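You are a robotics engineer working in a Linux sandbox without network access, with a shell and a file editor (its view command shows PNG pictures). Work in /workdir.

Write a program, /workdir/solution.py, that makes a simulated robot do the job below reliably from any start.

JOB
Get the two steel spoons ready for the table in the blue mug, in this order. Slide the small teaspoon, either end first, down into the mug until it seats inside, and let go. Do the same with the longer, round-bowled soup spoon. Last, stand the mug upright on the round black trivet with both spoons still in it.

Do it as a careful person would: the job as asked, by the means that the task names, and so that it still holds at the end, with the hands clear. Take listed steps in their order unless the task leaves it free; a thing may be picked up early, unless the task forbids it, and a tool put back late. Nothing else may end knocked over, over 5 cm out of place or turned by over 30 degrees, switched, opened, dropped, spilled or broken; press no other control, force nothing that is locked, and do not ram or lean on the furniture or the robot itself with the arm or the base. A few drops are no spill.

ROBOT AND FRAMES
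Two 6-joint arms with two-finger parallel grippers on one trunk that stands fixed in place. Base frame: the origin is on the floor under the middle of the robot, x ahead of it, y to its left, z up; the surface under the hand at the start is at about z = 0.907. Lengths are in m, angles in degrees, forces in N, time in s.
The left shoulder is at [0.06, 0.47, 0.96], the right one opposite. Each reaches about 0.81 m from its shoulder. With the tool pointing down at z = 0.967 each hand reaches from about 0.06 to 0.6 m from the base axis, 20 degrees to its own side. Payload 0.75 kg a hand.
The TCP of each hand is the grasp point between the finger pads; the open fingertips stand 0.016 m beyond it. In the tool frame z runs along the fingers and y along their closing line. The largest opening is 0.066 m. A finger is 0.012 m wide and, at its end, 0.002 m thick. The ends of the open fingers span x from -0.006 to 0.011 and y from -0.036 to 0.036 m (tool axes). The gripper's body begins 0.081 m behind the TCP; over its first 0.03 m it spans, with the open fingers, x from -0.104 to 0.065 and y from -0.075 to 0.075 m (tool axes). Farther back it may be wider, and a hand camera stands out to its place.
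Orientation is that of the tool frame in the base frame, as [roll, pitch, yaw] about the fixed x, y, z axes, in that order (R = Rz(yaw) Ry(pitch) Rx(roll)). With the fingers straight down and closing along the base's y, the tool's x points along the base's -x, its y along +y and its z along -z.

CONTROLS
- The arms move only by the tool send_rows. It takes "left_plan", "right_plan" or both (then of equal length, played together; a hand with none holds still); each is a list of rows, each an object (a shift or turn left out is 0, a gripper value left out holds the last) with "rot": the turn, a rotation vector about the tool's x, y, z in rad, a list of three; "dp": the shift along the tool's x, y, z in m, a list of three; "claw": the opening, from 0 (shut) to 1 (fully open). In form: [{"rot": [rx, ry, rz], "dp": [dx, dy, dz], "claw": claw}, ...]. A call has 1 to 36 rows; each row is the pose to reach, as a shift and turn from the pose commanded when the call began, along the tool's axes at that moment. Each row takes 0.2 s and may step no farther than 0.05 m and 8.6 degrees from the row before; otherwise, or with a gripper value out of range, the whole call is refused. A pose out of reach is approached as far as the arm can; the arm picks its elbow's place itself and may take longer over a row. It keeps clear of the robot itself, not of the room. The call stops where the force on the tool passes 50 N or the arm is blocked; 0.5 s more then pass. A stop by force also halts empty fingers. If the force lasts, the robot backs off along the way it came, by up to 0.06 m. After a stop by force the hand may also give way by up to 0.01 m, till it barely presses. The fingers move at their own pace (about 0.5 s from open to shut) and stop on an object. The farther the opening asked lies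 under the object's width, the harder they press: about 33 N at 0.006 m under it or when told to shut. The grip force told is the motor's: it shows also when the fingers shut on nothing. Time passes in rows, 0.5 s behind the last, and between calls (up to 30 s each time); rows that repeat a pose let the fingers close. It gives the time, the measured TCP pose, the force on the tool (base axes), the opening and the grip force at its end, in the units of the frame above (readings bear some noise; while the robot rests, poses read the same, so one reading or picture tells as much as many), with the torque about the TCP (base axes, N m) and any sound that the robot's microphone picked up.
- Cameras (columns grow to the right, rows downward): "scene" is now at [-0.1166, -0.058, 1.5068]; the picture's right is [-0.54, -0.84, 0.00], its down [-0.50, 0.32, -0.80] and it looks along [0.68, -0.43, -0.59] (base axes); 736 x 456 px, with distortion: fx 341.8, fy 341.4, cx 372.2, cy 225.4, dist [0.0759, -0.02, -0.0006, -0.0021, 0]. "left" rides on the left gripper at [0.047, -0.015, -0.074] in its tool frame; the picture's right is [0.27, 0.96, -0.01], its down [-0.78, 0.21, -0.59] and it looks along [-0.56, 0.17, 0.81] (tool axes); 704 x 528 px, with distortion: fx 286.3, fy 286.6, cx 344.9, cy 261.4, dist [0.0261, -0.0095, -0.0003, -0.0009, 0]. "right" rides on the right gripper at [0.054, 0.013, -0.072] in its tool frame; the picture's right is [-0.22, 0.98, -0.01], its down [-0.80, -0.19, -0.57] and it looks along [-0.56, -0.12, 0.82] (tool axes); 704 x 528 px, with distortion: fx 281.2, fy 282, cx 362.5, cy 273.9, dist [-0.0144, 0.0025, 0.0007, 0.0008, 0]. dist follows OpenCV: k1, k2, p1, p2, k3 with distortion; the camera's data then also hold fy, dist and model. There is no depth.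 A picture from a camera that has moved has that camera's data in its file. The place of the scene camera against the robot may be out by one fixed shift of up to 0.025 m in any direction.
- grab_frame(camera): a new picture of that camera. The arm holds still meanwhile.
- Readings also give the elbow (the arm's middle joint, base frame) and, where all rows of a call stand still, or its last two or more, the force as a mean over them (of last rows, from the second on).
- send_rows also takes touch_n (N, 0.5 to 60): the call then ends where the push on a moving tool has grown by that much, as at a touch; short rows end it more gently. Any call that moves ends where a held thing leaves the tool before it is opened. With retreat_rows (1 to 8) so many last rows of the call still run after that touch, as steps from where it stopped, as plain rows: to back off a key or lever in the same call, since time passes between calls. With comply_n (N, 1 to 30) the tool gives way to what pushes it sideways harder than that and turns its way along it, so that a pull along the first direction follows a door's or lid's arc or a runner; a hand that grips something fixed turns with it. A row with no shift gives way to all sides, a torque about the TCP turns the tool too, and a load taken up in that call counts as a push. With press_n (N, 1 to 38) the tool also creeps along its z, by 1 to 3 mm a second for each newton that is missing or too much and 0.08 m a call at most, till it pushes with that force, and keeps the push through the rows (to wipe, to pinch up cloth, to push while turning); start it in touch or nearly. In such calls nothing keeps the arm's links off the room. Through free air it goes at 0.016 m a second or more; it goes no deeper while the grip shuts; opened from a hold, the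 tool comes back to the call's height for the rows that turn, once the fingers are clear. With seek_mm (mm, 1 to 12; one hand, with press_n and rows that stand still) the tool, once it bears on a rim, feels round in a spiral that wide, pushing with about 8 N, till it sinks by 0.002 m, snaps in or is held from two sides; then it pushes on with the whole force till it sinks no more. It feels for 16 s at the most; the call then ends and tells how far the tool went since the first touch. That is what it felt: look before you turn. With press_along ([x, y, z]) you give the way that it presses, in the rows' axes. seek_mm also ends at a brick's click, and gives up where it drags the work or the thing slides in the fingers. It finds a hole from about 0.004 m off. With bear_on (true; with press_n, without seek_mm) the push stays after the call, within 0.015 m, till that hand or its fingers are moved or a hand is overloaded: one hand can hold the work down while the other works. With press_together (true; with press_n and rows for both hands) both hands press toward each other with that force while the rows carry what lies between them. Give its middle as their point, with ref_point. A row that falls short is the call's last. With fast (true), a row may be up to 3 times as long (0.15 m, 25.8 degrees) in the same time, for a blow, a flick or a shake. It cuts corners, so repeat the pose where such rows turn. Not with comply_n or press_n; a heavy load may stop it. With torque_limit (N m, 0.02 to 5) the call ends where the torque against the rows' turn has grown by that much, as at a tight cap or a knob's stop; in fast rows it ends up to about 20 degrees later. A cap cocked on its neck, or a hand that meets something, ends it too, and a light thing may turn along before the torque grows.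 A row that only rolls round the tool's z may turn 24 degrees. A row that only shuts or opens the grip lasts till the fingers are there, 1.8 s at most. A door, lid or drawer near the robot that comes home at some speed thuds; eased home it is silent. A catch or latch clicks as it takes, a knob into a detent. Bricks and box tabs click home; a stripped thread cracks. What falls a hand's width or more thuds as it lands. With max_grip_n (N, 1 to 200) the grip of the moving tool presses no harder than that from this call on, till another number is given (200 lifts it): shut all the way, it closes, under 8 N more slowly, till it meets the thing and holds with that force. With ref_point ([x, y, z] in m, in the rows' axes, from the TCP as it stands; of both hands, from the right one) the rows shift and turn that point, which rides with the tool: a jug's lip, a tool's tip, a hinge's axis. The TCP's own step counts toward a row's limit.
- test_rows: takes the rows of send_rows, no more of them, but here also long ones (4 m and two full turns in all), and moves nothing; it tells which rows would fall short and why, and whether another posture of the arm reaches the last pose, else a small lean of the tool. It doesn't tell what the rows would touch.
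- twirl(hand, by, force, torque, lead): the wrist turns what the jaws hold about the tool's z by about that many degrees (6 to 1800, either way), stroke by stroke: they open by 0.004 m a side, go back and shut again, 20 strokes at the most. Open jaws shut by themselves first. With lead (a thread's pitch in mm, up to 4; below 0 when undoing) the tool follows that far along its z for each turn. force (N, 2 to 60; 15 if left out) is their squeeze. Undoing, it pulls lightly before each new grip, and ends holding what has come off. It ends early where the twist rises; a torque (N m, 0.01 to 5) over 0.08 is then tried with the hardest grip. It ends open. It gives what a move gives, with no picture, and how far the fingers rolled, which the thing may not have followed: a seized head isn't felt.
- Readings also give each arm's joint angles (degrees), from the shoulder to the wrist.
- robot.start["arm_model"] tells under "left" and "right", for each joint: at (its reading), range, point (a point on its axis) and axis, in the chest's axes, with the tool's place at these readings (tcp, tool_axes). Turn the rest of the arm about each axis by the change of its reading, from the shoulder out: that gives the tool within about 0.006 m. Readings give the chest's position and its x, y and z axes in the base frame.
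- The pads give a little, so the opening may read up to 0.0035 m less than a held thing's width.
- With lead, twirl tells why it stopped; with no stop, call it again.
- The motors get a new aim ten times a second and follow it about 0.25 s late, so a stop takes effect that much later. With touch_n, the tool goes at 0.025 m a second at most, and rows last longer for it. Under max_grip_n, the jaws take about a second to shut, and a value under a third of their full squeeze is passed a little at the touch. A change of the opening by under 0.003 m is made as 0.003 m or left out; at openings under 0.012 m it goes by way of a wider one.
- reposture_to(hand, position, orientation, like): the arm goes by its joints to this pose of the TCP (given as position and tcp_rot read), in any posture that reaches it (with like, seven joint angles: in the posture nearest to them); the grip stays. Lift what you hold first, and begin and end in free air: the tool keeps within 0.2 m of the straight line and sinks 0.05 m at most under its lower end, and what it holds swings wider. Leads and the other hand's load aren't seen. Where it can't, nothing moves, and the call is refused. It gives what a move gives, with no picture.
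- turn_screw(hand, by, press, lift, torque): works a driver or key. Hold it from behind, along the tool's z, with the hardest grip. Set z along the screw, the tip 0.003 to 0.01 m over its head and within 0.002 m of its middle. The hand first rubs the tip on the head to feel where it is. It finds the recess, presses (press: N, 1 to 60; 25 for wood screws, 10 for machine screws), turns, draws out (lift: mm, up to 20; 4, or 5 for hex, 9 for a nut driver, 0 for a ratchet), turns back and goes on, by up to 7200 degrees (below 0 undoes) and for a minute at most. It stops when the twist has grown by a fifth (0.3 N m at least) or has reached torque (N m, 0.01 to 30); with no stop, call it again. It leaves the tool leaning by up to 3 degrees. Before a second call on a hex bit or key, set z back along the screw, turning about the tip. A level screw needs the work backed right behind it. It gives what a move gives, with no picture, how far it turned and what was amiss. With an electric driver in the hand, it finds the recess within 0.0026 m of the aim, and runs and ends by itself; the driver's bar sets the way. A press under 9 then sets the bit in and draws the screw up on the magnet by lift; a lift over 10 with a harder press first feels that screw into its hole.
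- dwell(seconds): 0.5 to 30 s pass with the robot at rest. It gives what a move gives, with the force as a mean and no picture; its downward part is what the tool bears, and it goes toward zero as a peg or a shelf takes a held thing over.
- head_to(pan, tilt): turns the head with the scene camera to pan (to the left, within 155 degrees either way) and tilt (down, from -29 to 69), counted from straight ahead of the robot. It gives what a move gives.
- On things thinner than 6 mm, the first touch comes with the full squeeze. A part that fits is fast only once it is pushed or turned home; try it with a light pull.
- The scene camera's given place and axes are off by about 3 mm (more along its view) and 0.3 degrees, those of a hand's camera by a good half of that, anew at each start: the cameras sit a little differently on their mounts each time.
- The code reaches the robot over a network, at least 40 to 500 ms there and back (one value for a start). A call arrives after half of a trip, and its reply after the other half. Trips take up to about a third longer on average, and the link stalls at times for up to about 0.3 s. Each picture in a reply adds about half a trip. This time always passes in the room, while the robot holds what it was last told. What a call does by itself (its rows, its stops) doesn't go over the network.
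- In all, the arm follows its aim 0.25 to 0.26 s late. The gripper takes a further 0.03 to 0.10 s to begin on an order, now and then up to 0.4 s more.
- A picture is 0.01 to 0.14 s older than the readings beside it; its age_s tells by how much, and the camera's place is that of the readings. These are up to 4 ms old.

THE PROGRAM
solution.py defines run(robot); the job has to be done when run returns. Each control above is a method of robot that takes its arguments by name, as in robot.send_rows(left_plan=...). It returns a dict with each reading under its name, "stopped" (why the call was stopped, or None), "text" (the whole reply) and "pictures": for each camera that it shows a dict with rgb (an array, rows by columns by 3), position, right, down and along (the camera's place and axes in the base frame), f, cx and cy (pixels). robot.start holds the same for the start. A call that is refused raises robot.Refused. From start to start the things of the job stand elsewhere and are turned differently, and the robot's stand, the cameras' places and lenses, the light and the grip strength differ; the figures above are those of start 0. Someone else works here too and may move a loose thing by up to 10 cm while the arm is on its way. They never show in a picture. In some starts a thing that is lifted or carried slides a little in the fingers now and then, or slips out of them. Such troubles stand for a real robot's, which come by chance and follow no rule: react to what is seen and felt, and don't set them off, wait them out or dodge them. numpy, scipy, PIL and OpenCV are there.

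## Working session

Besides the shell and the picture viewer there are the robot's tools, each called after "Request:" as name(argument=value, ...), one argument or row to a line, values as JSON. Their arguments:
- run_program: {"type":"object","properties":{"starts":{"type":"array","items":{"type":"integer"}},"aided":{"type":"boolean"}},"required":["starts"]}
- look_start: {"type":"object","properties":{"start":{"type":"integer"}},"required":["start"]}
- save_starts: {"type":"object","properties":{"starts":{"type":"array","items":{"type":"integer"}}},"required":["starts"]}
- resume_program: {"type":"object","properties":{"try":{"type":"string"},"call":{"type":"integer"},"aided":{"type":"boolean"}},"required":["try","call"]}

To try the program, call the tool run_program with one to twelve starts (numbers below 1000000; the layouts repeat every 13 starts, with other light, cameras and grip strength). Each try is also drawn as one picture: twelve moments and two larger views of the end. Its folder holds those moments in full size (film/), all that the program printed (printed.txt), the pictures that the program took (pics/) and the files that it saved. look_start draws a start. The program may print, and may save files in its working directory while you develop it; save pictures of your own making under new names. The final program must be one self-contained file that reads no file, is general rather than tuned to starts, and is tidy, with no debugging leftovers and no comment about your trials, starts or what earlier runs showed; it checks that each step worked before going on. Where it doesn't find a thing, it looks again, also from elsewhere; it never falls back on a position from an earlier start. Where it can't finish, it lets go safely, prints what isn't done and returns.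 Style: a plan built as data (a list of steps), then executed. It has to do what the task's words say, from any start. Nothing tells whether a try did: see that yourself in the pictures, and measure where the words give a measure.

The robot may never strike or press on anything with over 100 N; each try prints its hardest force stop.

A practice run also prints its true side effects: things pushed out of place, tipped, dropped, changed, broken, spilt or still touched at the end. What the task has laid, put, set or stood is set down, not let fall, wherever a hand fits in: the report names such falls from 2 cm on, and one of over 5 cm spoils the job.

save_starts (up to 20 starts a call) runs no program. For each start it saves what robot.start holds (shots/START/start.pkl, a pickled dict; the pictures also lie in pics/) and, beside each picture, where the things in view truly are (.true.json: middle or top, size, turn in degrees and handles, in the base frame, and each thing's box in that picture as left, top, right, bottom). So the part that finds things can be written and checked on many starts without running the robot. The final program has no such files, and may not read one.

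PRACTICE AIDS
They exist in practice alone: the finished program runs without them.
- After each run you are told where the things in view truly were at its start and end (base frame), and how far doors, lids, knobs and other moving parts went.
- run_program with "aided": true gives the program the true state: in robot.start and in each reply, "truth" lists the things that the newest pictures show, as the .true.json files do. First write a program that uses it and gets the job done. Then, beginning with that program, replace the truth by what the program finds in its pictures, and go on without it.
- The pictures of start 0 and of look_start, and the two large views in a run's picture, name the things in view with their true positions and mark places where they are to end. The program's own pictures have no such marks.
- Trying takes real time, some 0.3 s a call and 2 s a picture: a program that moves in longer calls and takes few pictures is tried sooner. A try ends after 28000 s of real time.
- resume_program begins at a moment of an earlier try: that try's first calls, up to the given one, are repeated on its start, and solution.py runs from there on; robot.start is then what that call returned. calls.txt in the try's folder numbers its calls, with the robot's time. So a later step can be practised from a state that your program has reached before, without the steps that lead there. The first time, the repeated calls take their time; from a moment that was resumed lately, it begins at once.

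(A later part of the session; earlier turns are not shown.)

```bash
cd /workdir; cat src/30_view.py src/40_mug.py
```

```text
# ---------------------------------------------------------------------------------------------- pictures

class View:
    """A picture with its camera's lens, place and axes, and a mask of what the robot's fingers leave free."""

    def __init__(self, picture):
        self.rgb = np.asarray(picture["rgb"])
        self.place = np.array(picture["position"], float)
        self.axes = np.column_stack([picture["right"], picture["down"], picture["along"]])
        self.focal = np.array([picture["f"], picture.get("fy", picture["f"])], float)
        self.middle = np.array([picture["cx"], picture["cy"]], float)
        self.distortion = np.array(picture.get("dist", np.zeros(5)), float)
        self.free = np.ones(self.rgb.shape[:2], np.uint8)

    @property
    def grey(self):
        return self.rgb.mean(axis=2, dtype=np.float32)

    def pixels(self, points):
        """Where points show in the picture; those behind the camera land far outside it."""
        local = (points - self.place) @ self.axes
        x, y = np.moveaxis(np.clip(local[..., :2] / np.maximum(local[..., 2:], 1e-6), -20, 20), -1, 0)
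        k1, k2, p1, p2, k3 = self.distortion
        square = np.minimum(x * x + y * y, 3.5)
        radial = 1 + square * (k1 + square * (k2 + square * k3)) + 2 * (p1 * y + p2 * x)
        return np.stack([x * radial + p2 * square, y * radial + p1 * square], axis=-1) * self.focal + self.middle

    def local_rays(self, pixels):
        """Unit rays through pixels, in the camera's own axes."""
        lens = np.array([[self.focal[0], 0, self.middle[0]], [0, self.focal[1], self.middle[1]], [0, 0, 1]])
        flat = cv2.undistortPoints(np.array(pixels, float).reshape(-1, 1, 2), lens, self.distortion)[:, 0]
        return unit(np.column_stack([flat, np.ones(len(flat))]))

    def on_level(self, pixels, z):
        """The points at height z that show at these pixels."""
        rays = self.local_rays(pixels) @ self.axes.T
        return self.place + rays * ((z - self.place[2]) / np.minimum(rays[:, 2:], -1e-3))

    def at(self, image, points):
        """The values of an image of this view where the points show."""
        return sampled(image, self.pixels(points))

    def sees(self, points):
        return self.at(self.free, points) > 0.99

    def pixel_size(self, point):
        return length(point - self.place) / self.focal[0]


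def sampled(image, pixels):
    """Interpolated values of an image at an array of pixels; zero outside it."""
    flat = pixels.reshape(-1, 2).astype(np.float32)
    rows = np.resize(flat, (len(flat) // 1024 + 1, 1024, 2))
    values = cv2.remap(np.asarray(image, np.float32), rows, None, cv2.INTER_LINEAR)
    return values.reshape((-1,) + image.shape[2:])[:len(flat)].reshape(pixels.shape[:-1] + image.shape[2:])


def blurred(image, sigma):
    return cv2.GaussianBlur(image.astype(np.float32), (0, 0), sigma)


def disc(radius):
    size = 2 * int(round(radius)) + 1
    return cv2.getStructuringElement(cv2.MORPH_ELLIPSE, (size, size))


def level_grid(low, high, cell, z):
    """Points of a level grid between two corners, indexed by x, then y."""
    x, y = np.meshgrid(np.arange(low[0], high[0], cell), np.arange(low[1], high[1], cell), indexing="ij")
    return np.stack([x, y, np.full(x.shape, z)], axis=-1)


class HandCamera:
    """The camera on an arm's gripper."""

    FINGER_HULL = np.array([[0.008, -0.001, 0.018], [-0.007, -0.001, 0.018], [0.008, 0.004, 0.018], [0.026, -0.001, -0.045],
                            [-0.03, -0.001, -0.066], [0.028, 0.03, -0.045], [0.028, 0.12, -0.045], [-0.03, 0.12, -0.066]])

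    def __init__(self, arm):
        self.arm = arm
        view = View(arm.link.robot.start["pictures"][arm.hand])
        place, rot = arm.read_pose()
        self.mount_place, self.mount_axes = (view.place - place) @ rot, rot.T @ view.axes

    def pose(self, joints):
        place, rot = forward(self.arm.hand, joints)
        return place + rot @ self.mount_place, rot @ self.mount_axes

    def look(self):
        return self.view_of(self.arm.link.call("grab_frame", camera=self.arm.hand)["pictures"][self.arm.hand])

    def view_of(self, picture):
        view = View(picture)
        rot = view.axes @ self.mount_axes.T
        place = view.place - rot @ self.mount_place
        view.read_joints = backward(self.arm.hand, place, rot)
        for side in (-1, 1):
            hull = (self.FINGER_HULL + [0, self.arm.opening / 2, 0]) * [1, side, 1]
            cv2.fillConvexPoly(view.free, cv2.convexHull(view.pixels(place + hull @ rot.T).astype(np.int32)), 0)
        view.place, view.axes = self.pose(view.read_joints + self.arm.offsets)
        return view

    def calibrate(self, views):
        """Find the joints' offsets with which the rays to features seen in two views meet, and correct the views."""
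        first, second, rays_first, rays_second = shared_features(views)
        if len(set(zip(first, second))) < len(views):
            raise Trouble(f"the {self.arm.hand} camera's pictures have too little in common to calibrate the arm")
        read = np.array([view.read_joints for view in views])
        read_places = forward(self.arm.hand, read)[0]
        usual_offsets = np.array([1.0, 1.0, 1.0, 3.0, 2.0, 4.0]) * DEG
        usual_play = np.r_[[0.0015] * 3, [0.2 * DEG] * 3]

        def poses(unknowns):
            places, axes = self.pose(read + unknowns[:6] * usual_offsets)
            play = unknowns[6:].reshape(-1, 6) * usual_play
            return places + play[:, :3], Rotation.from_rotvec(play[:, 3:]).as_matrix() @ axes

        def misfit(unknowns, noise):
            places, axes = poses(unknowns)
            base = unit(places[second] - places[first])
            ray_a, ray_b = rotated(axes[first], rays_first), rotated(axes[second], rays_second)
            across_a, across_b = np.cross(base, ray_a), np.cross(base, ray_b)
            gap = (across_a * ray_b).sum(axis=1) / np.hypot(length(across_a), length(across_b)) / noise
            tcp_error = forward(self.arm.hand, read + unknowns[:6] * usual_offsets)[0] - read_places
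            return np.r_[tempered(gap), unknowns, tcp_error.mean(axis=0) / 0.003]

        unknowns = np.zeros(6 + 6 * len(views))
        for noise in (0.03, 0.01, 0.003):
            unknowns = least_squares(misfit, unknowns, args=(noise,), max_nfev=12).x
        self.arm.offsets = unknowns[:6] * usual_offsets
        for view, place, axes in zip(views, *poses(unknowns)):
            view.place, view.axes = place, axes


def tempered(misfit):
    """Misfits scaled so that least squares gives little weight to those well over one."""
    return np.sign(misfit) * np.sqrt(np.log1p(misfit**2))


def shared_features(views):
    """Features matched between pairs of views: both views' numbers and both local rays of each."""
    sift, matcher = cv2.SIFT_create(1200, contrastThreshold=0.02, enable_precise_upscale=True), cv2.BFMatcher()
    found = []
    for view in views:
        evened = (255 * (view.grey / 255)**0.7).astype(np.uint8)
        spots, marks = sift.detectAndCompute(evened, cv2.erode(view.free, disc(6)))
        found.append((view.local_rays([spot.pt for spot in spots]), np.sqrt(marks)) if len(spots) > 10 else None)
    rows = [np.zeros((0, 8))]
    for i, j in combinations([k for k, features in enumerate(found) if features], 2):
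        pairs = [(best.queryIdx, best.trainIdx) for best, other in matcher.knnMatch(found[i][1], found[j][1], k=2)
                 if best.distance < 0.78 * other.distance]
        if len(pairs) < 12:
            continue
        ray_a, ray_b = found[i][0][[a for a, _ in pairs]], found[j][0][[b for _, b in pairs]]
        _, agree = cv2.findEssentialMat(ray_a[:, :2] / ray_a[:, 2:], ray_b[:, :2] / ray_b[:, 2:], np.eye(3),
                                        cv2.RANSAC, 0.999, 0.005)
        if agree is not None and agree.sum() >= 12:
            rows.append(np.column_stack([np.full(len(pairs), i), np.full(len(pairs), j), ray_a, ray_b])[agree[:, 0] > 0])
    rows = np.vstack(rows)
    return rows[:, 0].astype(int), rows[:, 1].astype(int), rows[:, 2:5], rows[:, 5:]


# ---------------------------------------------------------------------------------------------- finding the mug

WORK_LOW, WORK_HIGH = np.array([0.18, -0.85]), np.array([0.92, 0.85])


@dataclass
class Mug:
    foot: np.ndarray
    radius: float = 0.039
    height: float = 0.096
    handle: float = None

    WALL = 0.006
    FLOOR = 0.007

    @property
    def mouth(self):
        return self.foot + self.height * UP


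def blueness(view):
    """From 0 to 1: how much each pixel looks like blue glaze."""
    red, _, blue = cv2.split(blurred(view.rgb, 0.8))
    return np.clip(((blue - red) / (blue + red + 15) - 0.12) / 0.3, 0, 1)


def seen_mean(values, seen, unseen=0.0):
    """The mean along the last axis of what is seen; it goes toward `unseen` where hardly anything is."""
    prior = 0.05 * values.shape[-1]
    return ((values * seen).sum(axis=-1) + prior * unseen) / (seen.sum(axis=-1) + prior)


def find_mug(view, like, low=WORK_LOW, high=WORK_HIGH):
    """The mug between two corners, as a blue wall under a pale mouth; `like` gives its size and level."""
    feet = level_grid(low, high, 0.008, like.foot[2]).reshape(-1, 1, 3)
    facing = bearing(view.place - feet)
    angles, levels = every_mix(np.linspace(-1, 1, 7), np.linspace(0.15, 0.88, 5))
    wall = feet + like.radius * heading(facing + angles) + (like.height * levels)[:, None] * UP
    mouth = feet + like.height * UP + 0.7 * like.radius * heading(np.arange(10) * np.pi / 5)
    angles, levels = every_mix([-np.pi / 2, np.pi / 2], np.linspace(0.1, 0.9, 5))
    beside = feet + 1.3 * like.radius * heading(facing + angles) + (like.height * levels)[:, None] * UP
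    blue = blueness(view)
    in_wall, in_mouth, in_beside = (seen_mean(view.at(blue, part), view.sees(part), unseen)
                                    for part, unseen in ((wall, 0), (mouth, 0.3), (beside, 0.3)))
    score = in_wall - in_mouth - 0.5 * in_beside
    if score.max() < 0.4:
        return None
    return replace(like, foot=feet[score.argmax(), 0])


def mug_outline(mug, view):
    """Points on the rim, the flanks and the foot as the view shows them, with the outline's direction at each."""
    to_camera = view.place - mug.foot
    facing, half = bearing(to_camera), np.arccos(min(mug.radius / length(to_camera[:2]), 1))
    round_rim = np.arange(40) * np.pi / 20
    flanks, levels = every_mix([-1, 1], np.linspace(0.15, 0.85, 8))
    round_foot = facing + half * np.linspace(-0.75, 0.75, 12)
    points = np.vstack([mug.mouth - 0.001 * UP + (mug.radius - 0.0005) * heading(round_rim),
                        mug.foot + mug.radius * heading(facing + flanks * half) + (mug.height * levels)[:, None] * UP,
                        mug.foot + 0.004 * UP + (mug.radius - 0.001) * heading(round_foot)])
    along = np.vstack([heading(round_rim + np.pi / 2), flanks[:, None] * UP, heading(round_foot + np.pi / 2)])
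    return points, along, np.arange(len(points)) < len(round_rim)


def mug_edges(mug, view, reach):
    """The picture's edge nearest to each outline point: its pixel, its normal and whether there is one."""
    points, along, on_rim = mug_outline(mug, view)
    pixels = view.pixels(points)
    normals = unit(view.pixels(points + 0.001 * along) - pixels)[:, ::-1] * [-1, 1]
    span = max(reach / view.pixel_size(mug.mouth), 2.5)
    steps = np.arange(-span, span + 0.1, 0.25)
    across = pixels[:, None] + steps[:, None] * normals[:, None]
    colours = sampled(view.rgb, across)
    profile = np.where(on_rim[:, None], colours[..., 0], colours[..., 2] - colours[..., 0])
    drop = -4 * ndimage.gaussian_filter1d(profile, 3, axis=1, order=1, mode="nearest")
    best = (drop * (1 - 0.4 * (steps / span)**2)).argmax(axis=1)
    rows = np.arange(len(points))
    return across[rows, best], normals, (drop[rows, best] > 2.5) & (sampled(view.free, across).min(axis=1) > 0.99)


def fit_mug(views, mug, level_doubt=0.0001, size_doubt=0.0001, within=0.002):
    """The mug whose outline best matches the views, or None if too little of it does."""
    first = np.r_[mug.foot, mug.radius, mug.height]
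    doubt = np.array([0.03, 0.03, level_doubt, size_doubt / 2, size_doubt])

    def shaped(unknowns):
        values = first + unknowns * doubt
        return replace(mug, foot=values[:3], radius=values[3], height=values[4])

    def gaps(unknowns, edges):
        return np.concatenate([((view.pixels(mug_outline(shaped(unknowns), view)[0]) - pixels) * normals).sum(axis=1)[found]
                               * min(view.pixel_size(mug.mouth), 0.0015)
                               for view, (pixels, normals, found) in zip(views, edges)])

    unknowns = np.zeros(5)
    for reach in (0.016, 0.01, 0.006, 0.004):
        edges = [mug_edges(shaped(unknowns), view, reach) for view in views]
        unknowns = least_squares(lambda x: np.r_[tempered(gaps(x, edges) / (reach / 3)), 0.7 * x], unknowns, max_nfev=8).x
    matching = abs(gaps(unknowns, edges)) < within
    return shaped(unknowns) if matching.sum() >= 24 and matching.mean() > 0.55 else None


def sighted_mug(view, known, reach, **doubts):
    """The mug as one view shows it within `reach` of where it was known to be, or None."""
    rough = find_mug(view, known, known.foot[:2] - reach, known.foot[:2] + reach)
    return rough and fit_mug([view], rough, **doubts)


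def measure_mug(views, rough):
    """The mug's place, level and size as many views show it together, or None if they hardly do."""
    sightings = [(view, sighted_mug(view, rough, 0.06, size_doubt=0.008)) for view in views]
    feet = [seen.foot for _, seen in sightings if seen]
    if len(feet) < 4:
        return None
    mug = replace(rough, foot=np.median(feet, axis=0))
    agreeing = [view for view, seen in sightings if seen and length(seen.foot - mug.foot) < 0.03]
    return fit_mug(agreeing, mug, 0.012, 0.008, 0.004) if len(agreeing) >= 4 else None


def find_handle(view, mug):
    """How well each of 72 directions of the mug's handle explains the blue beside the mug's body."""
    arc = np.linspace(-1.1, 1.1, 11)
    points = (mug.foot + heading(np.arange(72) * 5 * DEG)[:, None] * (mug.radius * (1 + 0.83 * np.cos(arc)))[:, None]
              + (mug.height * (0.55 + 0.33 * np.sin(arc)))[:, None] * UP)
    beside = view.free.copy()
    body = mug_outline(replace(mug, radius=mug.radius + 0.004), view)[0]
    cv2.fillConvexPoly(beside, cv2.convexHull(view.pixels(body).astype(np.int32)), 0)
    red, _, blue = cv2.split(blurred(view.rgb, 0.8))
    tint = view.at((blue - red) / (blue + red + 15), points)
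    shown = view.at(beside, points) > 0.99
    if not shown.any():
        return np.zeros(72)
    return (np.clip((tint - np.median(tint[shown]) - 0.1) / 0.1, -1, 1) * shown).sum(axis=1)


def find_new_handle(before, after, rise):
    """How clearly, and toward which bearing, a spoon's handle has come to stand out of the mug by `rise`.

    `before` and `after` pair each of the same cameras' views with the mug as it shows there.
    """
    leans, sways, slants = every_mix(np.arange(90) * 4 * DEG, np.arange(-45, 46, 9) * DEG, np.arange(14, 42, 3) * DEG)
    shafts = np.linspace(rise - 0.045, rise, 16)[:, None] * (UP + np.tan(slants)[:, None] * heading(leans + sways))[:, None]

    def streaks(view, mug, aside=0.0):
        pixels = view.pixels(mug.mouth + (mug.radius - Mug.WALL) * heading(leans)[:, None] + shafts)
        across = unit(pixels[:, -1:] - pixels[:, :1])[..., ::-1] * [-1, 1] / view.pixel_size(mug.mouth)
        light = blurred(np.log(view.grey + 8), 0.8)
        left, middle, right = (sampled(light, pixels + (aside + side) * across) for side in (-0.008, 0, 0.008))
        return np.clip((abs(2 * middle - left - right) - abs(left - right)) / 0.3, 0, 1)

    gains = [(streaks(*new) - np.max([streaks(*old, aside) for aside in (-0.002, 0, 0.002)], axis=0)).mean(axis=1)
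             for old, new in zip(before, after) if old[1] and new[1]]
    gain = np.mean(gains or [0 * leans], axis=0)
    return gain.max(), wrapped(leans[gain.argmax()])
```

```bash
cd /workdir; cat src/45_counter.py src/50_flat.py
```

```text
# ---------------------------------------------------------------------------------------------- the counter

def bare_counter(view, level):
    """The mask of pixels that show the bare counter top: wide, even patches of the work area's usual colour."""
    light = np.log(blurred(view.rgb, 1.2) + 12)
    middle = level_grid((0.36, -0.3), (0.62, 0.3), 0.01, level)
    middle = middle[view.sees(middle)]
    if len(middle) < 50:
        return np.zeros_like(view.free)
    shade = light - np.median(view.at(light, middle), axis=0)
    grey = shade.mean(axis=2)
    slope = np.hypot(*np.gradient(grey))
    busy = (abs(grey) > 0.6) | (np.ptp(shade, axis=2) > 0.25) | (slope > 0.022 + 2 * np.median(view.at(slope, middle)))
    busy = cv2.morphologyEx(busy.astype(np.uint8), cv2.MORPH_CLOSE, disc(3))
    specks = ndimage.label(busy)[0]
    patches = ndimage.label(((busy == 0) | (np.bincount(specks.ravel())[specks] < 60)) & (view.free > 0))[0]
    column, row = view.pixels(middle).astype(int).T
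    common = np.nonzero(np.bincount(patches[row, column]) > 0.04 * len(middle))[0]
    return np.isin(patches, common[common > 0]).astype(np.float32)


class Counter:
    """The counter's level and front edge, and the room that the other things on it take up."""

    LOW, HIGH, CELL, TALLEST = np.array([0.1, -1.0]), np.array([1.05, 1.0]), 0.01, 0.32

    def __init__(self, views, level, movable):
        """Carve the room above the counter wherever the views see bare counter through it.

        `movable` lists the places and radii of the job's own things, which are left out.
        """
        self.level = level
        ground = level_grid(self.LOW, self.HIGH, self.CELL, level)
        rises = np.arange(0, 0.5, self.CELL)
        room = ground[:, :, None] + (rises[rises < self.TALLEST, None] + 0.005) * UP
        bare, seen = 0, 0
        for view in views:
            pixels = view.pixels(room)
            bare, seen = bare + sampled(bare_counter(view, level), pixels), seen + sampled(view.free, pixels)
        empty = bare > np.maximum(0.25 * seen, 0.5)
        facing = abs(ground[0, :, 1]) < 0.4
        self.front = np.median(ground[empty[:, facing, 0].argmax(axis=0), 0, 0])
        heights = np.cumprod(~empty, axis=2).sum(axis=2) * self.CELL
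        heights[(heights < 0.035) | (ground[..., 0] < self.front + 0.025)] = 0
        for place, radius in movable:
            heights[length((ground - place)[..., :2]) < radius] = 0
        self.distances = (ndimage.distance_transform_edt(rises >= heights[..., None]) - 0.5) * self.CELL

    def clutter_gap(self, points):
        cells = (points - np.r_[self.LOW, self.level]) / self.CELL
        return ndimage.map_coordinates(self.distances, np.moveaxis(cells, -1, 0), order=1, mode="nearest")


# ---------------------------------------------------------------------------------------------- finding flat things

class TopView:
    """A view redrawn from straight above on a level plane, as the logarithm of its brightness."""

    def __init__(self, view, low, high, cell, z):
        self.eye, self.low, self.cell, self.z = view.place, low, cell, z
        self.points = level_grid(low, high, cell, z)
        self.grain = max(view.pixel_size(self.points.mean(axis=(0, 1))), cell)
        self.seen = view.sees(self.points).astype(np.float32)
        self.light = np.log(view.at(blurred(view.grey, 0.5), self.points) + 8)

    def at(self, image, points):
        on_plane = self.eye + (points - self.eye) * (self.z - self.eye[2]) / (points[..., 2:] - self.eye[2])
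        return sampled(image, ((on_plane[..., :2] - self.low) / self.cell)[..., ::-1])

    def smoothed(self, image, weight, width):
        return blurred(image * weight, width / self.cell) / (blurred(weight, width / self.cell) + 1e-6)

    def gleam(self):
        """From 0 to 1: how much brighter each spot is than the counter around it."""
        even = np.where(self.seen > 0, self.smoothed(self.light, self.seen, 0.004), 9).astype(np.float32)
        floor = cv2.morphologyEx(even, cv2.MORPH_OPEN, disc(0.033 / self.cell))
        counter = self.smoothed(self.light, self.seen * (even < floor + 0.3), 0.015)
        excess = ((np.exp(self.light - np.maximum(counter, floor)) - 1.1) * self.seen).astype(np.float32)
        return np.clip(excess / np.clip(0.7 * cv2.dilate(excess, disc(2 * self.grain / self.cell)), 0.5, 2), 0, 1)


def peaks(score, spacing, count):
    """Indices of the highest local maxima of a map."""
    rows, columns = np.nonzero((score == ndimage.maximum_filter(score, spacing)) & (score > 0))
    order = np.argsort(-score[rows, columns])[:count]
    return rows[order], columns[order]


def climbed(score, start, steps, rounds=20):
    """The parameters near `start` with the highest score, by a narrowing random search. `score` takes many at once."""
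    chance = np.random.default_rng(0)
    best, top = np.array(start, float), -np.inf
    for shrink in np.geomspace(1, 0.08, rounds):
        trials = np.vstack([best, best + shrink * np.array(steps) * chance.standard_normal((60, len(best)))])
        scores = score(trials)
        best, top = trials[scores.argmax()], scores.max()
    return best, top


@dataclass(frozen=True)
class SpoonKind:
    """A spoon's usual length, and its bowl's length and width as shares of that."""
    name: str
    usual_length: float
    bowl_length: float
    bowl_width: float

    def rise(self, back):
        """Height of the lying spoon's edge `back` from its tip, both as shares of its length."""
        along_handle = (back - self.bowl_length) / (1 - self.bowl_length)
        return np.interp(along_handle, [0, 0.12, 0.3, 0.55, 0.8], [0.076, 0.095, 0.076, 0.043, 0.006])

    def bowl(self, grown=0.0):
        """Points round the bowl, `grown` out from its edge, as (back, aside) in shares of the length."""
        angle = np.linspace(0.55, 2 * np.pi - 0.55, 20)
        return np.column_stack([self.bowl_length / 2 + (self.bowl_length / 2 + grown) * np.cos(angle),
                                (self.bowl_width / 2 + grown) * np.sin(angle)])

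    def handle(self, side, grown=0.0):
        """Points along the handle: `side` is 0 in its middle and -1 or 1 on its edges."""
        back = np.linspace(self.bowl_length + 0.06, 0.96, 21)
        return np.column_stack([back, side * (np.interp(back, [0.48, 0.87], [0.018, 0.033]) + grown)])

    def outline(self):
        end = [(0.985, -0.024), (0.997, -0.012), (1, 0), (0.997, 0.012), (0.985, 0.024)]
        return np.vstack([self.bowl(), self.handle(-1), end, self.handle(1)[::-1]])

    def solid(self, shape):
        """Points of a shape from the spot under the tip, with x toward the tip and z up, in shares of the length."""
        back, aside = np.asarray(shape, float).T
        return np.column_stack([-back, aside, self.rise(back)])


TEASPOON = SpoonKind("teaspoon", 0.139, 0.32, 0.205)
SOUP_SPOON = SpoonKind("soup spoon", 0.177, 0.27, 0.257)
SPOONS = (TEASPOON, SOUP_SPOON)


@dataclass
class Spoon:
    """A lying spoon: `tip` is on the surface under the bowl's end, and `yaw` points from the handle to the bowl."""
    kind: SpoonKind
    tip: np.ndarray
    yaw: float
    length: float
    likeness: float = 0.0

    def under(self, back):
        return self.tip - back * heading(self.yaw)

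    @property
    def middle(self):
        return self.under(self.length / 2)


class SpoonFinder:
    """Matches the shape of a lying spoon to what gleams on the counter between two corners of a view.

    A pose is the x and y of the bowl's middle, the yaw and the length.
    """

    def __init__(self, view, level, low, high, cell):
        self.view, self.level = view, level
        self.top = TopView(view, low, high, cell, level + 0.009)
        self.gleam = self.top.gleam()
        self.slopes = np.dstack(np.gradient(blurred(np.log(view.grey + 8), 1.5))[::-1])

    def points(self, kind, poses, shape):
        bowls = np.column_stack([poses[:, :2], np.full(len(poses), self.level)])
        return carried(bowls, turn("z", poses[:, 2]), poses[:, 3, None, None] * (kind.solid(shape) + [kind.bowl_length / 2, 0, 0]))

    def likeness(self, kind, poses, slack=0.0):
        """How well spoons at these poses match, to within `slack`; 1 at best."""
        top, margin = self.top, (0.001 + 1.5 * self.top.grain + slack) / kind.usual_length
        inside, outside = cv2.dilate(self.gleam, disc(slack / top.cell)), self.gleam

        def lit(image, shape, parts=1):
            points = self.points(kind, poses, shape).reshape(len(poses), parts, -1, 3)
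            return seen_mean(top.at(image, points), top.at(top.seen, points) > 0.99, 0.4 if image is inside else 0.1)

        stem = (lit(inside, kind.handle(-0.5), 3) + lit(inside, kind.handle(0.5), 3)) / 2 - np.maximum(
            lit(outside, kind.handle(-1, margin), 3), lit(outside, kind.handle(1, margin), 3))
        bowl = (lit(inside, np.vstack([kind.bowl(-0.012), kind.bowl(-0.04)]))
                - lit(outside, np.vstack([kind.bowl(0.6 * margin), kind.bowl(margin + 0.02)])))
        end = (lit(inside, [(1 - margin * k, 0) for k in (0.3, 0.8, 1.5)])
               - lit(outside, [(1 + margin * k, 0) for k in (0.3, 0.8, 1.5)]))
        odd_size = np.maximum(abs(poses[:, 3] / kind.usual_length - 1) - 0.1, 0)
        return (0.35 * stem.mean(axis=1) + 0.35 * bowl[:, 0] + 0.1 * end[:, 0]
                + 0.2 * np.hstack([stem, bowl]).min(axis=1) - 3 * odd_size)

    def sharpness(self, kind, poses):
        """How well the outlines of spoons at these poses follow the picture's edges; 1 at best."""
        pixels = self.view.pixels(self.points(kind, poses, kind.outline()))
        along, slope = unit(np.gradient(pixels, axis=1)), sampled(self.slopes, pixels)
        inward = slope[..., 0] * along[..., 1] - slope[..., 1] * along[..., 0]
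        edge = (np.maximum(inward, -0.3 * inward) - abs((slope * along).sum(axis=-1))) / (length(slope) + 0.04)
        return seen_mean(edge, sampled(self.view.free, pixels) > 0.99)

    def spoon(self, kind, pose, likeness):
        x, y, yaw, size = pose
        return Spoon(kind, np.array([x, y, self.level]) + size * kind.bowl_length / 2 * heading(yaw), wrapped(yaw), size, likeness)

    def fitted(self, kind, pose):
        return self.spoon(kind, *climbed(lambda poses: self.likeness(kind, poses), pose, [0.004, 0.004, 0.05, 0.008]))

    def candidates(self):
        """Everything that may be a spoon and has bare counter beside its handle."""
        top = self.top
        bare = self.view.at(bare_counter(self.view, self.level), top.points)
        blobs = (top.smoothed(self.gleam, top.seen, 0.011) - top.smoothed(self.gleam, top.seen, 0.028) - 0.05) * top.seen
        bowls = top.points[peaks(blobs * (blurred(bare, 0.04 / top.cell) > 0.25), int(0.02 / top.cell), 40)]
        which, yaws = every_mix(np.arange(len(bowls)), np.arange(120) * 3 * DEG)
        found = []
        for kind in SPOONS if len(bowls) else ():
            poses = np.column_stack([bowls[which, :2], yaws, np.full(len(yaws), kind.usual_length)])
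            beside = top.at(bare, self.points(kind, poses, np.vstack([kind.handle(-1, 0.13), kind.handle(1, 0.13)])))
            scores = (self.likeness(kind, poses, 0.005) * (beside.mean(axis=1) > 0.35)).reshape(len(bowls), -1)
            found += [self.fitted(kind, poses[k * 120 + scores[k].argmax()])
                      for k in np.argsort(-scores.max(axis=1))[:4] if scores[k].max() > 0.35]
        return found


def find_spoons(views, level, also_seen=()):
    """The likeliest lying spoon of each kind that the views show, or that has just been seen in others."""
    found = [spoon for view in views for spoon in SpoonFinder(view, level, WORK_LOW, WORK_HIGH, 0.0018).candidates()]
    spoons = {}
    for spoon in sorted([*found, *also_seen], key=lambda spoon: -spoon.likeness):
        taken = any(length(spoon.middle - other.middle) < 0.05 and abs(np.sin(spoon.yaw - other.yaw)) < 0.35
                    for other in spoons.values())
        if spoon.likeness > 0.6 and not taken:
            spoons.setdefault(spoon.kind, spoon)
    return spoons


def refit_spoon(view, spoon):
    """The spoon as a view from close by shows it, near where it was known to lie."""
    kind = spoon.kind
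    finder = SpoonFinder(view, spoon.tip[2], spoon.middle[:2] - 0.15, spoon.middle[:2] + 0.15, 0.001)
    known = np.r_[spoon.under(spoon.length * kind.bowl_length / 2)[:2], spoon.yaw, spoon.length]

    def score(poses, slack=0.0):
        return ((finder.likeness(kind, poses, slack) + (0 if slack else 2 * finder.sharpness(kind, poses))) / 2
                - 0.01 * (((poses - known) / [0.012, 0.012, 0.1, 1])**2).sum(axis=1))

    rough, _ = climbed(lambda poses: score(poses, 0.004), known, [0.012, 0.012, 0.1, 0])
    fits = [climbed(score, pose, [0.003, 0.003, 0.03, 0]) for pose in (known, rough, rough + [0, 0, 0.04, 0], rough - [0, 0, 0.04, 0])]
    return finder.spoon(kind, *max(fits, key=lambda fit: fit[1]))


@dataclass
class Trivet:
    top: np.ndarray
    radius: float
    likeness: float = 0.0

    HEIGHT = 0.018


def trivet_pattern(radius, yaw, cell):
    """A ring with seven bars from above: iron light, gaps dark."""
    half = int(1.15 * radius / cell)
    x, y = np.mgrid[-half:half + 1, -half:half + 1] * cell
    out = np.hypot(x, y) / radius
    bars = np.cos(2 * np.pi * (x * np.cos(yaw) + y * np.sin(yaw)) / (0.225 * radius))
    return blurred(np.where(out < 0.89, bars - 0.3, 0.6 * (out < 1)), 0.7)


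def find_trivet(view, level, low=WORK_LOW, high=WORK_HIGH):
    """The trivet between two corners."""
    top = TopView(view, low - 0.11, high + 0.11, 0.0025, level + Trivet.HEIGHT)
    if top.seen.sum() < 1000:
        return None
    pale = top.light > np.percentile(top.light[top.seen > 0], 35) + 0.8
    dark = top.seen * (cv2.dilate(pale.astype(np.uint8), disc(3)) == 0)
    relief = (np.clip(top.light - top.smoothed(top.light, dark, 0.025), -0.25, 0.25) * dark).astype(np.float32)
    best = Trivet(None, 0.0)
    for radius in np.arange(0.076, 0.106, 0.003):
        area = np.ones_like(trivet_pattern(radius, 0, top.cell))
        strength = np.sqrt(np.maximum(cv2.matchTemplate(relief**2, area, cv2.TM_CCORR), 0) + 0.002 * area.size)
        for yaw in np.arange(36) * 5 * DEG:
            pattern = trivet_pattern(radius, yaw, top.cell)
            score = cv2.matchTemplate(relief, pattern / np.linalg.norm(pattern), cv2.TM_CCORR) / strength
            if score.max() > best.likeness:
                row, column = np.array(np.unravel_index(score.argmax(), score.shape)) + len(pattern) // 2
                best = Trivet(top.points[row, column], radius, score.max())
    return best if best.likeness > 0.35 else None
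```

```bash
cd /workdir; cat src/60_plan.py
```

```text
# ---------------------------------------------------------------------------------------------- choosing poses and ways

# Balls that cover the hand, as x, y, z in tool axes and a radius.
HAND_BALLS = np.array([[0, 0.018, -0.035, 0.017], [0, -0.018, -0.035, 0.017], [0, 0.028, -0.062, 0.026],
                       [0, -0.028, -0.062, 0.026], [0, 0.047, -0.097, 0.03], [0, -0.047, -0.097, 0.03],
                       [-0.076, 0.018, -0.105, 0.03], [-0.076, -0.018, -0.105, 0.03], [0.048, 0, -0.085, 0.026],
                       [0, 0, -0.14, 0.042], [0, 0, -HAND, 0.045]])
OPEN_JAW_BALLS = np.array([[0, 0.03, 0.005, 0.012], [0, -0.03, 0.005, 0.012], [0, 0.05, -0.055, 0.026], [0, -0.05, -0.055, 0.026]])
TOO_COSTLY = 9.0


def pinch(value, easy, tight):
    """A cost that is 0 while the value is easy, 1 where it is tight, and steep beyond that."""
    excess = np.maximum((value - easy) / (tight - easy), 0)
    return excess**2 + 20 * np.maximum(excess - 1, 0)**2


def cylinder_gap(points, top, radius):
    beside, above = length((points - top)[..., :2]) - radius, points[..., 2] - top[2]
    return np.hypot(np.maximum(beside, 0), np.maximum(above, 0)) + np.minimum(np.maximum(beside, above), 0)


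@dataclass
class Scene:
    """What is known of the counter and the things on it.

    `standing` holds the bearing toward which each spoon in the mug leans, and `kept_free` the bearing of the part of
    the rim that the hand needs to carry the mug. `missed` holds the grips that have just failed to lift a spoon.
    """
    level: float
    mug: Mug
    trivet: Trivet
    counter: Counter
    lying: dict
    standing: dict
    kept_free: float = None
    missed: tuple = ()

    def resting(self, point):
        """The spot of the trivet or the counter under a point."""
        on_trivet = length((point - self.trivet.top)[:2]) < self.trivet.radius
        return at_height(point, self.trivet.top[2] if on_trivet else self.level)

    def mug_gap(self, points):
        """Distance to the mug, its handle and the spoons that stand in it."""
        mug = self.mug
        gaps = [cylinder_gap(points, mug.mouth, mug.radius)]
        gaps += [cylinder_gap(points, mug.mouth + out * mug.radius * heading(mug.handle) - 0.006 * UP, 0.009)
                 for out in (1.2, 1.5, 1.8)]
        gaps += [length(points - point) - 0.008 for kind, lean in self.standing.items() for point in standing_handle(mug, kind, lean)[::2]]
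        return np.min(gaps, axis=0)

    def cost(self, hand, joints, more_balls=np.zeros((0, 4)), with_mug=True):
        """How near these joint angles bring the arm to its limits and to things."""
        place, rot = forward(hand, joints)
        balls = np.vstack([HAND_BALLS, more_balls])
        bend, wrist = elbow(hand, joints)[..., None, :], (place - HAND * rot[..., 2])[..., None, :]
        centres = np.concatenate([carried(place, rot, balls[:, :3]), bend + np.arange(4)[:, None] / 4 * (wrist - bend)], axis=-2)
        radii = np.r_[balls[:, 3], [0.045] * 4]
        margin = np.r_[HAND_BALLS[:, 3] / 0.03, np.full(len(more_balls) + 4, 2.0)]
        gaps = np.minimum(centres[..., 2] - self.level, cylinder_gap(centres, self.trivet.top, self.trivet.radius))
        if with_mug:
            gaps = np.minimum(gaps, self.mug_gap(centres))
        return (pinch(np.minimum(joints - JOINT_MIN, JOINT_MAX - joints), 22 * DEG, 5 * DEG).sum(axis=-1)
                + pinch((gaps - radii) / margin, 0.03, 0.01).max(axis=-1)
                + pinch(self.counter.clutter_gap(centres) - radii, 0.07, 0.025).max(axis=-1))

    def pose_cost(self, hand, place, rot, **options):
        return self.cost(hand, backward(hand, place, rot), **options)

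    def spot_cost(self, places, radius):
        """How crowded these spots of the counter are for a thing of this radius, the mug left aside."""
        gaps = [self.counter.clutter_gap(places), places[..., 0] - self.counter.front,
                length((places - self.trivet.top)[..., :2]) - self.trivet.radius]
        gaps += [length((places - spoon.under(share * spoon.length))[..., :2]) - 0.015
                 for spoon in self.lying.values() for share in np.linspace(0.1, 1, 5)]
        return pinch(np.min(gaps, axis=0) - radius, 0.06, 0.015)


def standing_handle(mug, kind, lean):
    """Points on the part of a spoon that stands out of the mug, when it leans toward the bearing `lean`."""
    across, depth = 1.6 * mug.radius, mug.height - Mug.FLOOR
    inside = np.hypot(across, depth)
    out = np.linspace(0, max(kind.usual_length - inside, 0.02), 7)[:, None] / inside
    return mug.mouth + (mug.radius - Mug.WALL + across * out) * heading(lean)[..., None, :] + depth * out * UP


def route(start, goal, cost):
    """A smooth way between two sets of joint angles, bent so that `cost` stays low along it."""
    share = np.linspace(0, 1, 33)
    waves = np.sin(np.pi * np.outer(share, [1, 2, 3, 4])) / [1, 2, 3, 4]

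    def ways(bends):
        return start + share[:, None] * (goal - start) + waves @ bends.reshape(-1, 4, 6)

    def totals(bends):
        return np.log1p(cost(ways(bends)).mean(axis=1) + 0.15 * (bends**2).sum(axis=1))

    def with_slope(bend):
        values = totals(np.vstack([bend, bend + 1e-4 * np.eye(len(bend))]))
        return values[0], (values[1:] - values[0]) / 1e-4

    if abs(goal - start).max() < 15 * DEG:
        return ways(np.zeros(24))[0]
    guesses = np.random.default_rng(0).standard_normal((150, 24)) * np.linspace(0, 0.4, 150)[:, None]
    way = ways(minimize(with_slope, guesses[totals(guesses).argmin()], jac=True, method="L-BFGS-B", options={"maxfun": 45}).x)[0]
    costs = cost(way)
    if costs.max() > TOO_COSTLY + max(costs[0], costs[-1]):
        raise Trouble("no clear way was found for the arm")
    return way


@dataclass
class SpoonGrip:
    """A hold on a lying spoon's handle, `back` from its tip.

    The tool tilts toward the bowl by `tilt`, is rolled by `roll` (none or half a turn) and comes in turned by
    `skew` against the handle, which the jaws straighten as they shut.
    """
    hand: str
    back: float
    tilt: float
    roll: float
    skew: float

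    @property
    def axes(self):
        """The tool's axes in those of the held spoon: x toward the bowl, z out of its face."""
        return tool_axes(0.0, self.tilt, self.roll)

    def offset(self, spoon):
        """From the spoon's tip to the TCP, in the held spoon's axes."""
        height = FINGERTIP * np.cos(self.tilt) + 0.008 * abs(np.sin(self.tilt))
        ahead = -self.back - (height - spoon.length * spoon.kind.rise(self.back / spoon.length)) * np.tan(self.tilt)
        return np.stack([ahead, np.zeros(np.shape(ahead)), height], axis=-1)

    def on_counter(self, spoon):
        axes = turn("z", spoon.yaw + self.skew)
        return spoon.under(self.back) + rotated(axes, self.offset(spoon) + [self.back, 0, 0]), axes @ self.axes

    def at_mug(self, spoon, mug, lean, slant):
        """The TCP's places high over the mug, just over its mouth and with the spoon seated, and the tool's axes.

        The spoon's handle is `slant` from upright, toward the bearing `lean`.
        """
        axes = turn("z", lean + np.pi) @ turn("y", np.pi / 2 - slant)
        tip_rise = spoon.length * spoon.kind.rise(0)
        to_tcp = rotated(axes, self.offset(spoon) - tip_rise * UP)
        span = (np.tan(slant) * (mug.height - Mug.FLOOR) + tip_rise)[..., None] * heading(lean)
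        tips = [mug.mouth + 0.055 * UP - 0.15 * span, mug.mouth + 0.018 * UP - 0.15 * span, mug.foot + Mug.FLOOR * UP - 0.45 * span]
        return [tip + to_tcp for tip in tips], axes @ self.axes


def hover_over(place, rot, height):
    """The place `height` above a grip, on the way that the hand comes in by."""
    return place + height * (UP - 0.5 * rot[..., 2] * [1, 1, 0])


def cheapest(costs, *choices):
    best = np.argmin(costs)
    return (costs[best], *(choice[best] for choice in choices))


def choose_insertion(scene, spoon, grip):
    """The cost, lean and slant of the best way to put a spoon held like this into the mug."""
    leans, slants = every_mix(np.arange(-180, 180, 10) * DEG, np.array([8, 15, 22]) * DEG)
    places, rot = grip.at_mug(spoon, scene.mug, leans, slants)
    costs = np.max([scene.pose_cost(grip.hand, place, rot) for place in places], axis=0)
    if scene.kept_free is not None:
        costs += np.minimum(pinch(abs(wrapped(leans - scene.kept_free)), 115 * DEG, 75 * DEG), 4)
    return cheapest(costs + 0.3 * pinch(slants, 22 * DEG, 8 * DEG), leans, slants)


def insertion_cost(scene, spoon, hand):
    """How hard it is for this hand to put the spoon into the mug, given a good grip."""
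    return min(choose_insertion(scene, spoon, SpoonGrip(hand, 0.7 * spoon.length, tilt * DEG, 0.0, 0.0))[0] for tilt in (10, 20, 30))


def grip_cost(scene, spoon, grip):
    place, rot = grip.on_counter(spoon)
    repeat = sum(np.exp(-((grip.back - miss.back) / 0.008)**2 - ((grip.tilt - miss.tilt) / (20 * DEG))**2) for miss in scene.missed)
    return np.max([scene.pose_cost(grip.hand, hover_over(place, rot, height), rot) for height in (0, 0.05)], axis=0) + repeat


def choose_spoon_grip(scene, spoon):
    """The cost and grip that serve best to take the spoon and to put it into the mug.

    The grip is where the handle arches clear of the counter, and far enough back to keep the hand out of the mug.
    """
    skews = np.arange(-20, 21, 5) * DEG
    options = []
    for share in (0.61, 0.64, 0.67, 0.7, 0.73):
        for hand, tilt, roll in zip(*every_mix(list(SIDE), np.arange(-10, 41, 10) * DEG, [0, np.pi])):
            grip = SpoonGrip(str(hand), share * spoon.length, tilt, roll, skews)
            cost, grip.skew = cheapest(grip_cost(scene, spoon, grip) + (skews / (12 * DEG))**2, skews)
            cost += pinch(spoon.length * spoon.kind.rise(share), 0.007, 0.005) + pinch(grip.back, 0.105, 0.135)
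            cost += pinch(abs(tilt), 20 * DEG, 40 * DEG) + 0.1 * roll
            options.append((cost + (choose_insertion(scene, spoon, grip)[0] if cost < TOO_COSTLY else TOO_COSTLY), grip))
    return min(options, key=lambda option: option[0])


def choose_fetching_grip(scene, spoon):
    """The cost and grip that serve best just to take the spoon, however it then sits in the hand."""
    options = []
    for hand, share in zip(*every_mix(list(SIDE), [0.45, 0.6])):
        tilts, rolls, skews = every_mix(np.arange(-60, 61, 5) * DEG, [0, np.pi], np.arange(-45, 46, 5) * DEG)
        costs = grip_cost(scene, spoon, SpoonGrip(str(hand), share * spoon.length, tilts, rolls, skews))
        cost, *angles = cheapest(costs + (skews / (25 * DEG))**2 + pinch(abs(tilts), 25 * DEG, 55 * DEG), tilts, rolls, skews)
        options.append((cost + 1.5 * pinch(share, 0.45, 0.6), SpoonGrip(str(hand), share * spoon.length, *angles)))
    return min(options, key=lambda option: option[0])


def choose_lay_down(scene, spoon, grip):
    """The held spoon as it would best lie on the counter to be taken anew."""
    spots = level_grid((scene.counter.front + 0.06, -0.5), (0.65, 0.5), 0.03, scene.level).reshape(-1, 3)
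    which, yaws = every_mix(np.arange(len(spots)), spoon.yaw + np.arange(-90, 91, 22.5) * DEG)
    laid = replace(spoon, tip=spots[which] + spoon.length / 2 * heading(yaws), yaw=yaws)
    costs = grip_cost(scene, laid, grip) + 2 * length(laid.middle - spoon.middle) + 0.1 * (yaws - spoon.yaw)**2
    costs += np.min([grip_cost(scene, laid, SpoonGrip(hand, 0.7 * spoon.length, 20 * DEG, 0.0, 0.0)) + insertion_cost(scene, spoon, hand)
                     for hand in SIDE], axis=0)
    for point in (laid.tip, laid.middle, laid.under(spoon.length)):
        costs += scene.spot_cost(point, 0.02) + pinch(scene.mug_gap(point), 0.09, 0.04)
    _, tip, yaw = cheapest(costs, laid.tip, yaws)
    return replace(spoon, tip=tip, yaw=yaw)


@dataclass
class MugGrip:
    """A hold on the mug's rim, on the left (`side` 1) or right (-1) as seen along the tool's `azimuth`."""
    hand: str
    azimuth: float
    tilt: float
    side: float

    def pose(self, mug, swing=0.0):
        """The tool's pose on the mug, when both are turned by `swing`."""
        azimuth, tilt, side = self.azimuth + swing, np.asarray(self.tilt)[..., None], np.asarray(self.side)[..., None]
        depth = np.interp(tilt, np.array([30, 45, 55]) * DEG, [0.02, 0.016, 0.012])
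        rot = tool_axes(azimuth, self.tilt)
        tips = (mug.mouth + side * (mug.radius - Mug.WALL / 2) * heading(azimuth + np.pi / 2)
                + depth * (0.65 * np.tan(tilt) * heading(azimuth) - UP))
        return tips - FINGERTIP * rot[..., 2], rot


def choose_set_down(scene, grip, feet, extra_costs):
    """The cost, foot place and swing of the best way to set the held mug down at one of these places."""
    which, swings = every_mix(np.arange(len(feet)), np.arange(-120, 121, 10) * DEG)
    mug, feet = scene.mug, feet[which]
    place, rot = grip.pose(replace(mug, foot=feet), swings)
    handles = feet + 1.7 * mug.radius * heading(mug.handle + swings) + mug.height / 2 * UP
    costs = (scene.pose_cost(grip.hand, place + 0.025 * UP, rot, with_mug=False) + extra_costs[which]
             + pinch(scene.counter.clutter_gap(handles), 0.06, 0.02) + 0.2 * swings**2)
    return cheapest(costs, feet, swings)


def choose_mug_grip(scene, hand, feet, extra_costs):
    """The cost and grip that serve best to take the mug and to set it down at one of these places."""
    grips = MugGrip(hand, *every_mix(np.arange(-120, 121, 8) * DEG, np.array([20, 30, 38, 45, 50, 55]) * DEG, [-1, 1]))
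    place, rot = grips.pose(scene.mug)
    costs = np.max([scene.pose_cost(hand, hover_over(place, rot, height), rot) for height in (0, 0.045)], axis=0)
    costs += pinch(grips.tilt, 38 * DEG, 55 * DEG)
    for taken in [scene.mug.handle, *scene.standing.values()]:
        costs += pinch(abs(wrapped(grips.azimuth + grips.side * np.pi / 2 - taken)), 80 * DEG, 42 * DEG)
    options = []
    for k in np.argsort(costs)[:80]:
        grip = MugGrip(hand, grips.azimuth[k], grips.tilt[k], grips.side[k])
        options.append((costs[k] + choose_set_down(scene, grip, feet, extra_costs)[0], grip))
    return min(options, key=lambda option: option[0])


def trivet_places(scene):
    """Places for the mug's foot, from the trivet's middle a little toward the nearer arm, and what each costs."""
    middle, short = scene.trivet.top, np.arange(5) * 0.005
    return middle + short[:, None] * heading(bearing(shoulder(nearer_hand(middle)) - middle)), (short / 0.011)**2


def rim_to_keep_free(scene):
    """The bearing of the part of the rim by which the mug is best carried to the trivet."""
    _, grip = choose_mug_grip(scene, nearer_hand(scene.trivet.top), *trivet_places(scene))
    return grip.azimuth + grip.side * 110 * DEG


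def handy_places(scene):
    """Free places of the counter where the mug would be easy to reach for both arms, and what each costs."""
    spots = level_grid((scene.counter.front + 0.07, -0.16), (0.62, 0.16), 0.02, scene.level).reshape(-1, 3)
    costs = scene.spot_cost(spots, 1.6 * scene.mug.radius) + 2 * length(spots - scene.mug.foot)
    for hand in SIDE:
        costs += pinch(length((spots - shoulder(hand))[:, :2]), 0.56, 0.68)
    best = np.argsort(costs)[:8]
    return spots[best], costs[best]


def looking(hand, swing, reach, height, target, aside=0.0, roll=0.0):
    """Joint angles with the wrist held high and the hand's camera looking past the fingers at the target."""
    wrist = shoulder(hand) + reach * heading(swing) + height * UP
    line = unit(target - wrist)
    rot = tool_axes(bearing(line) + aside, np.arccos(-line[2]), roll) @ turn("y", 12 * DEG)
    return backward(hand, wrist + HAND * rot[:, 2], rot)
```

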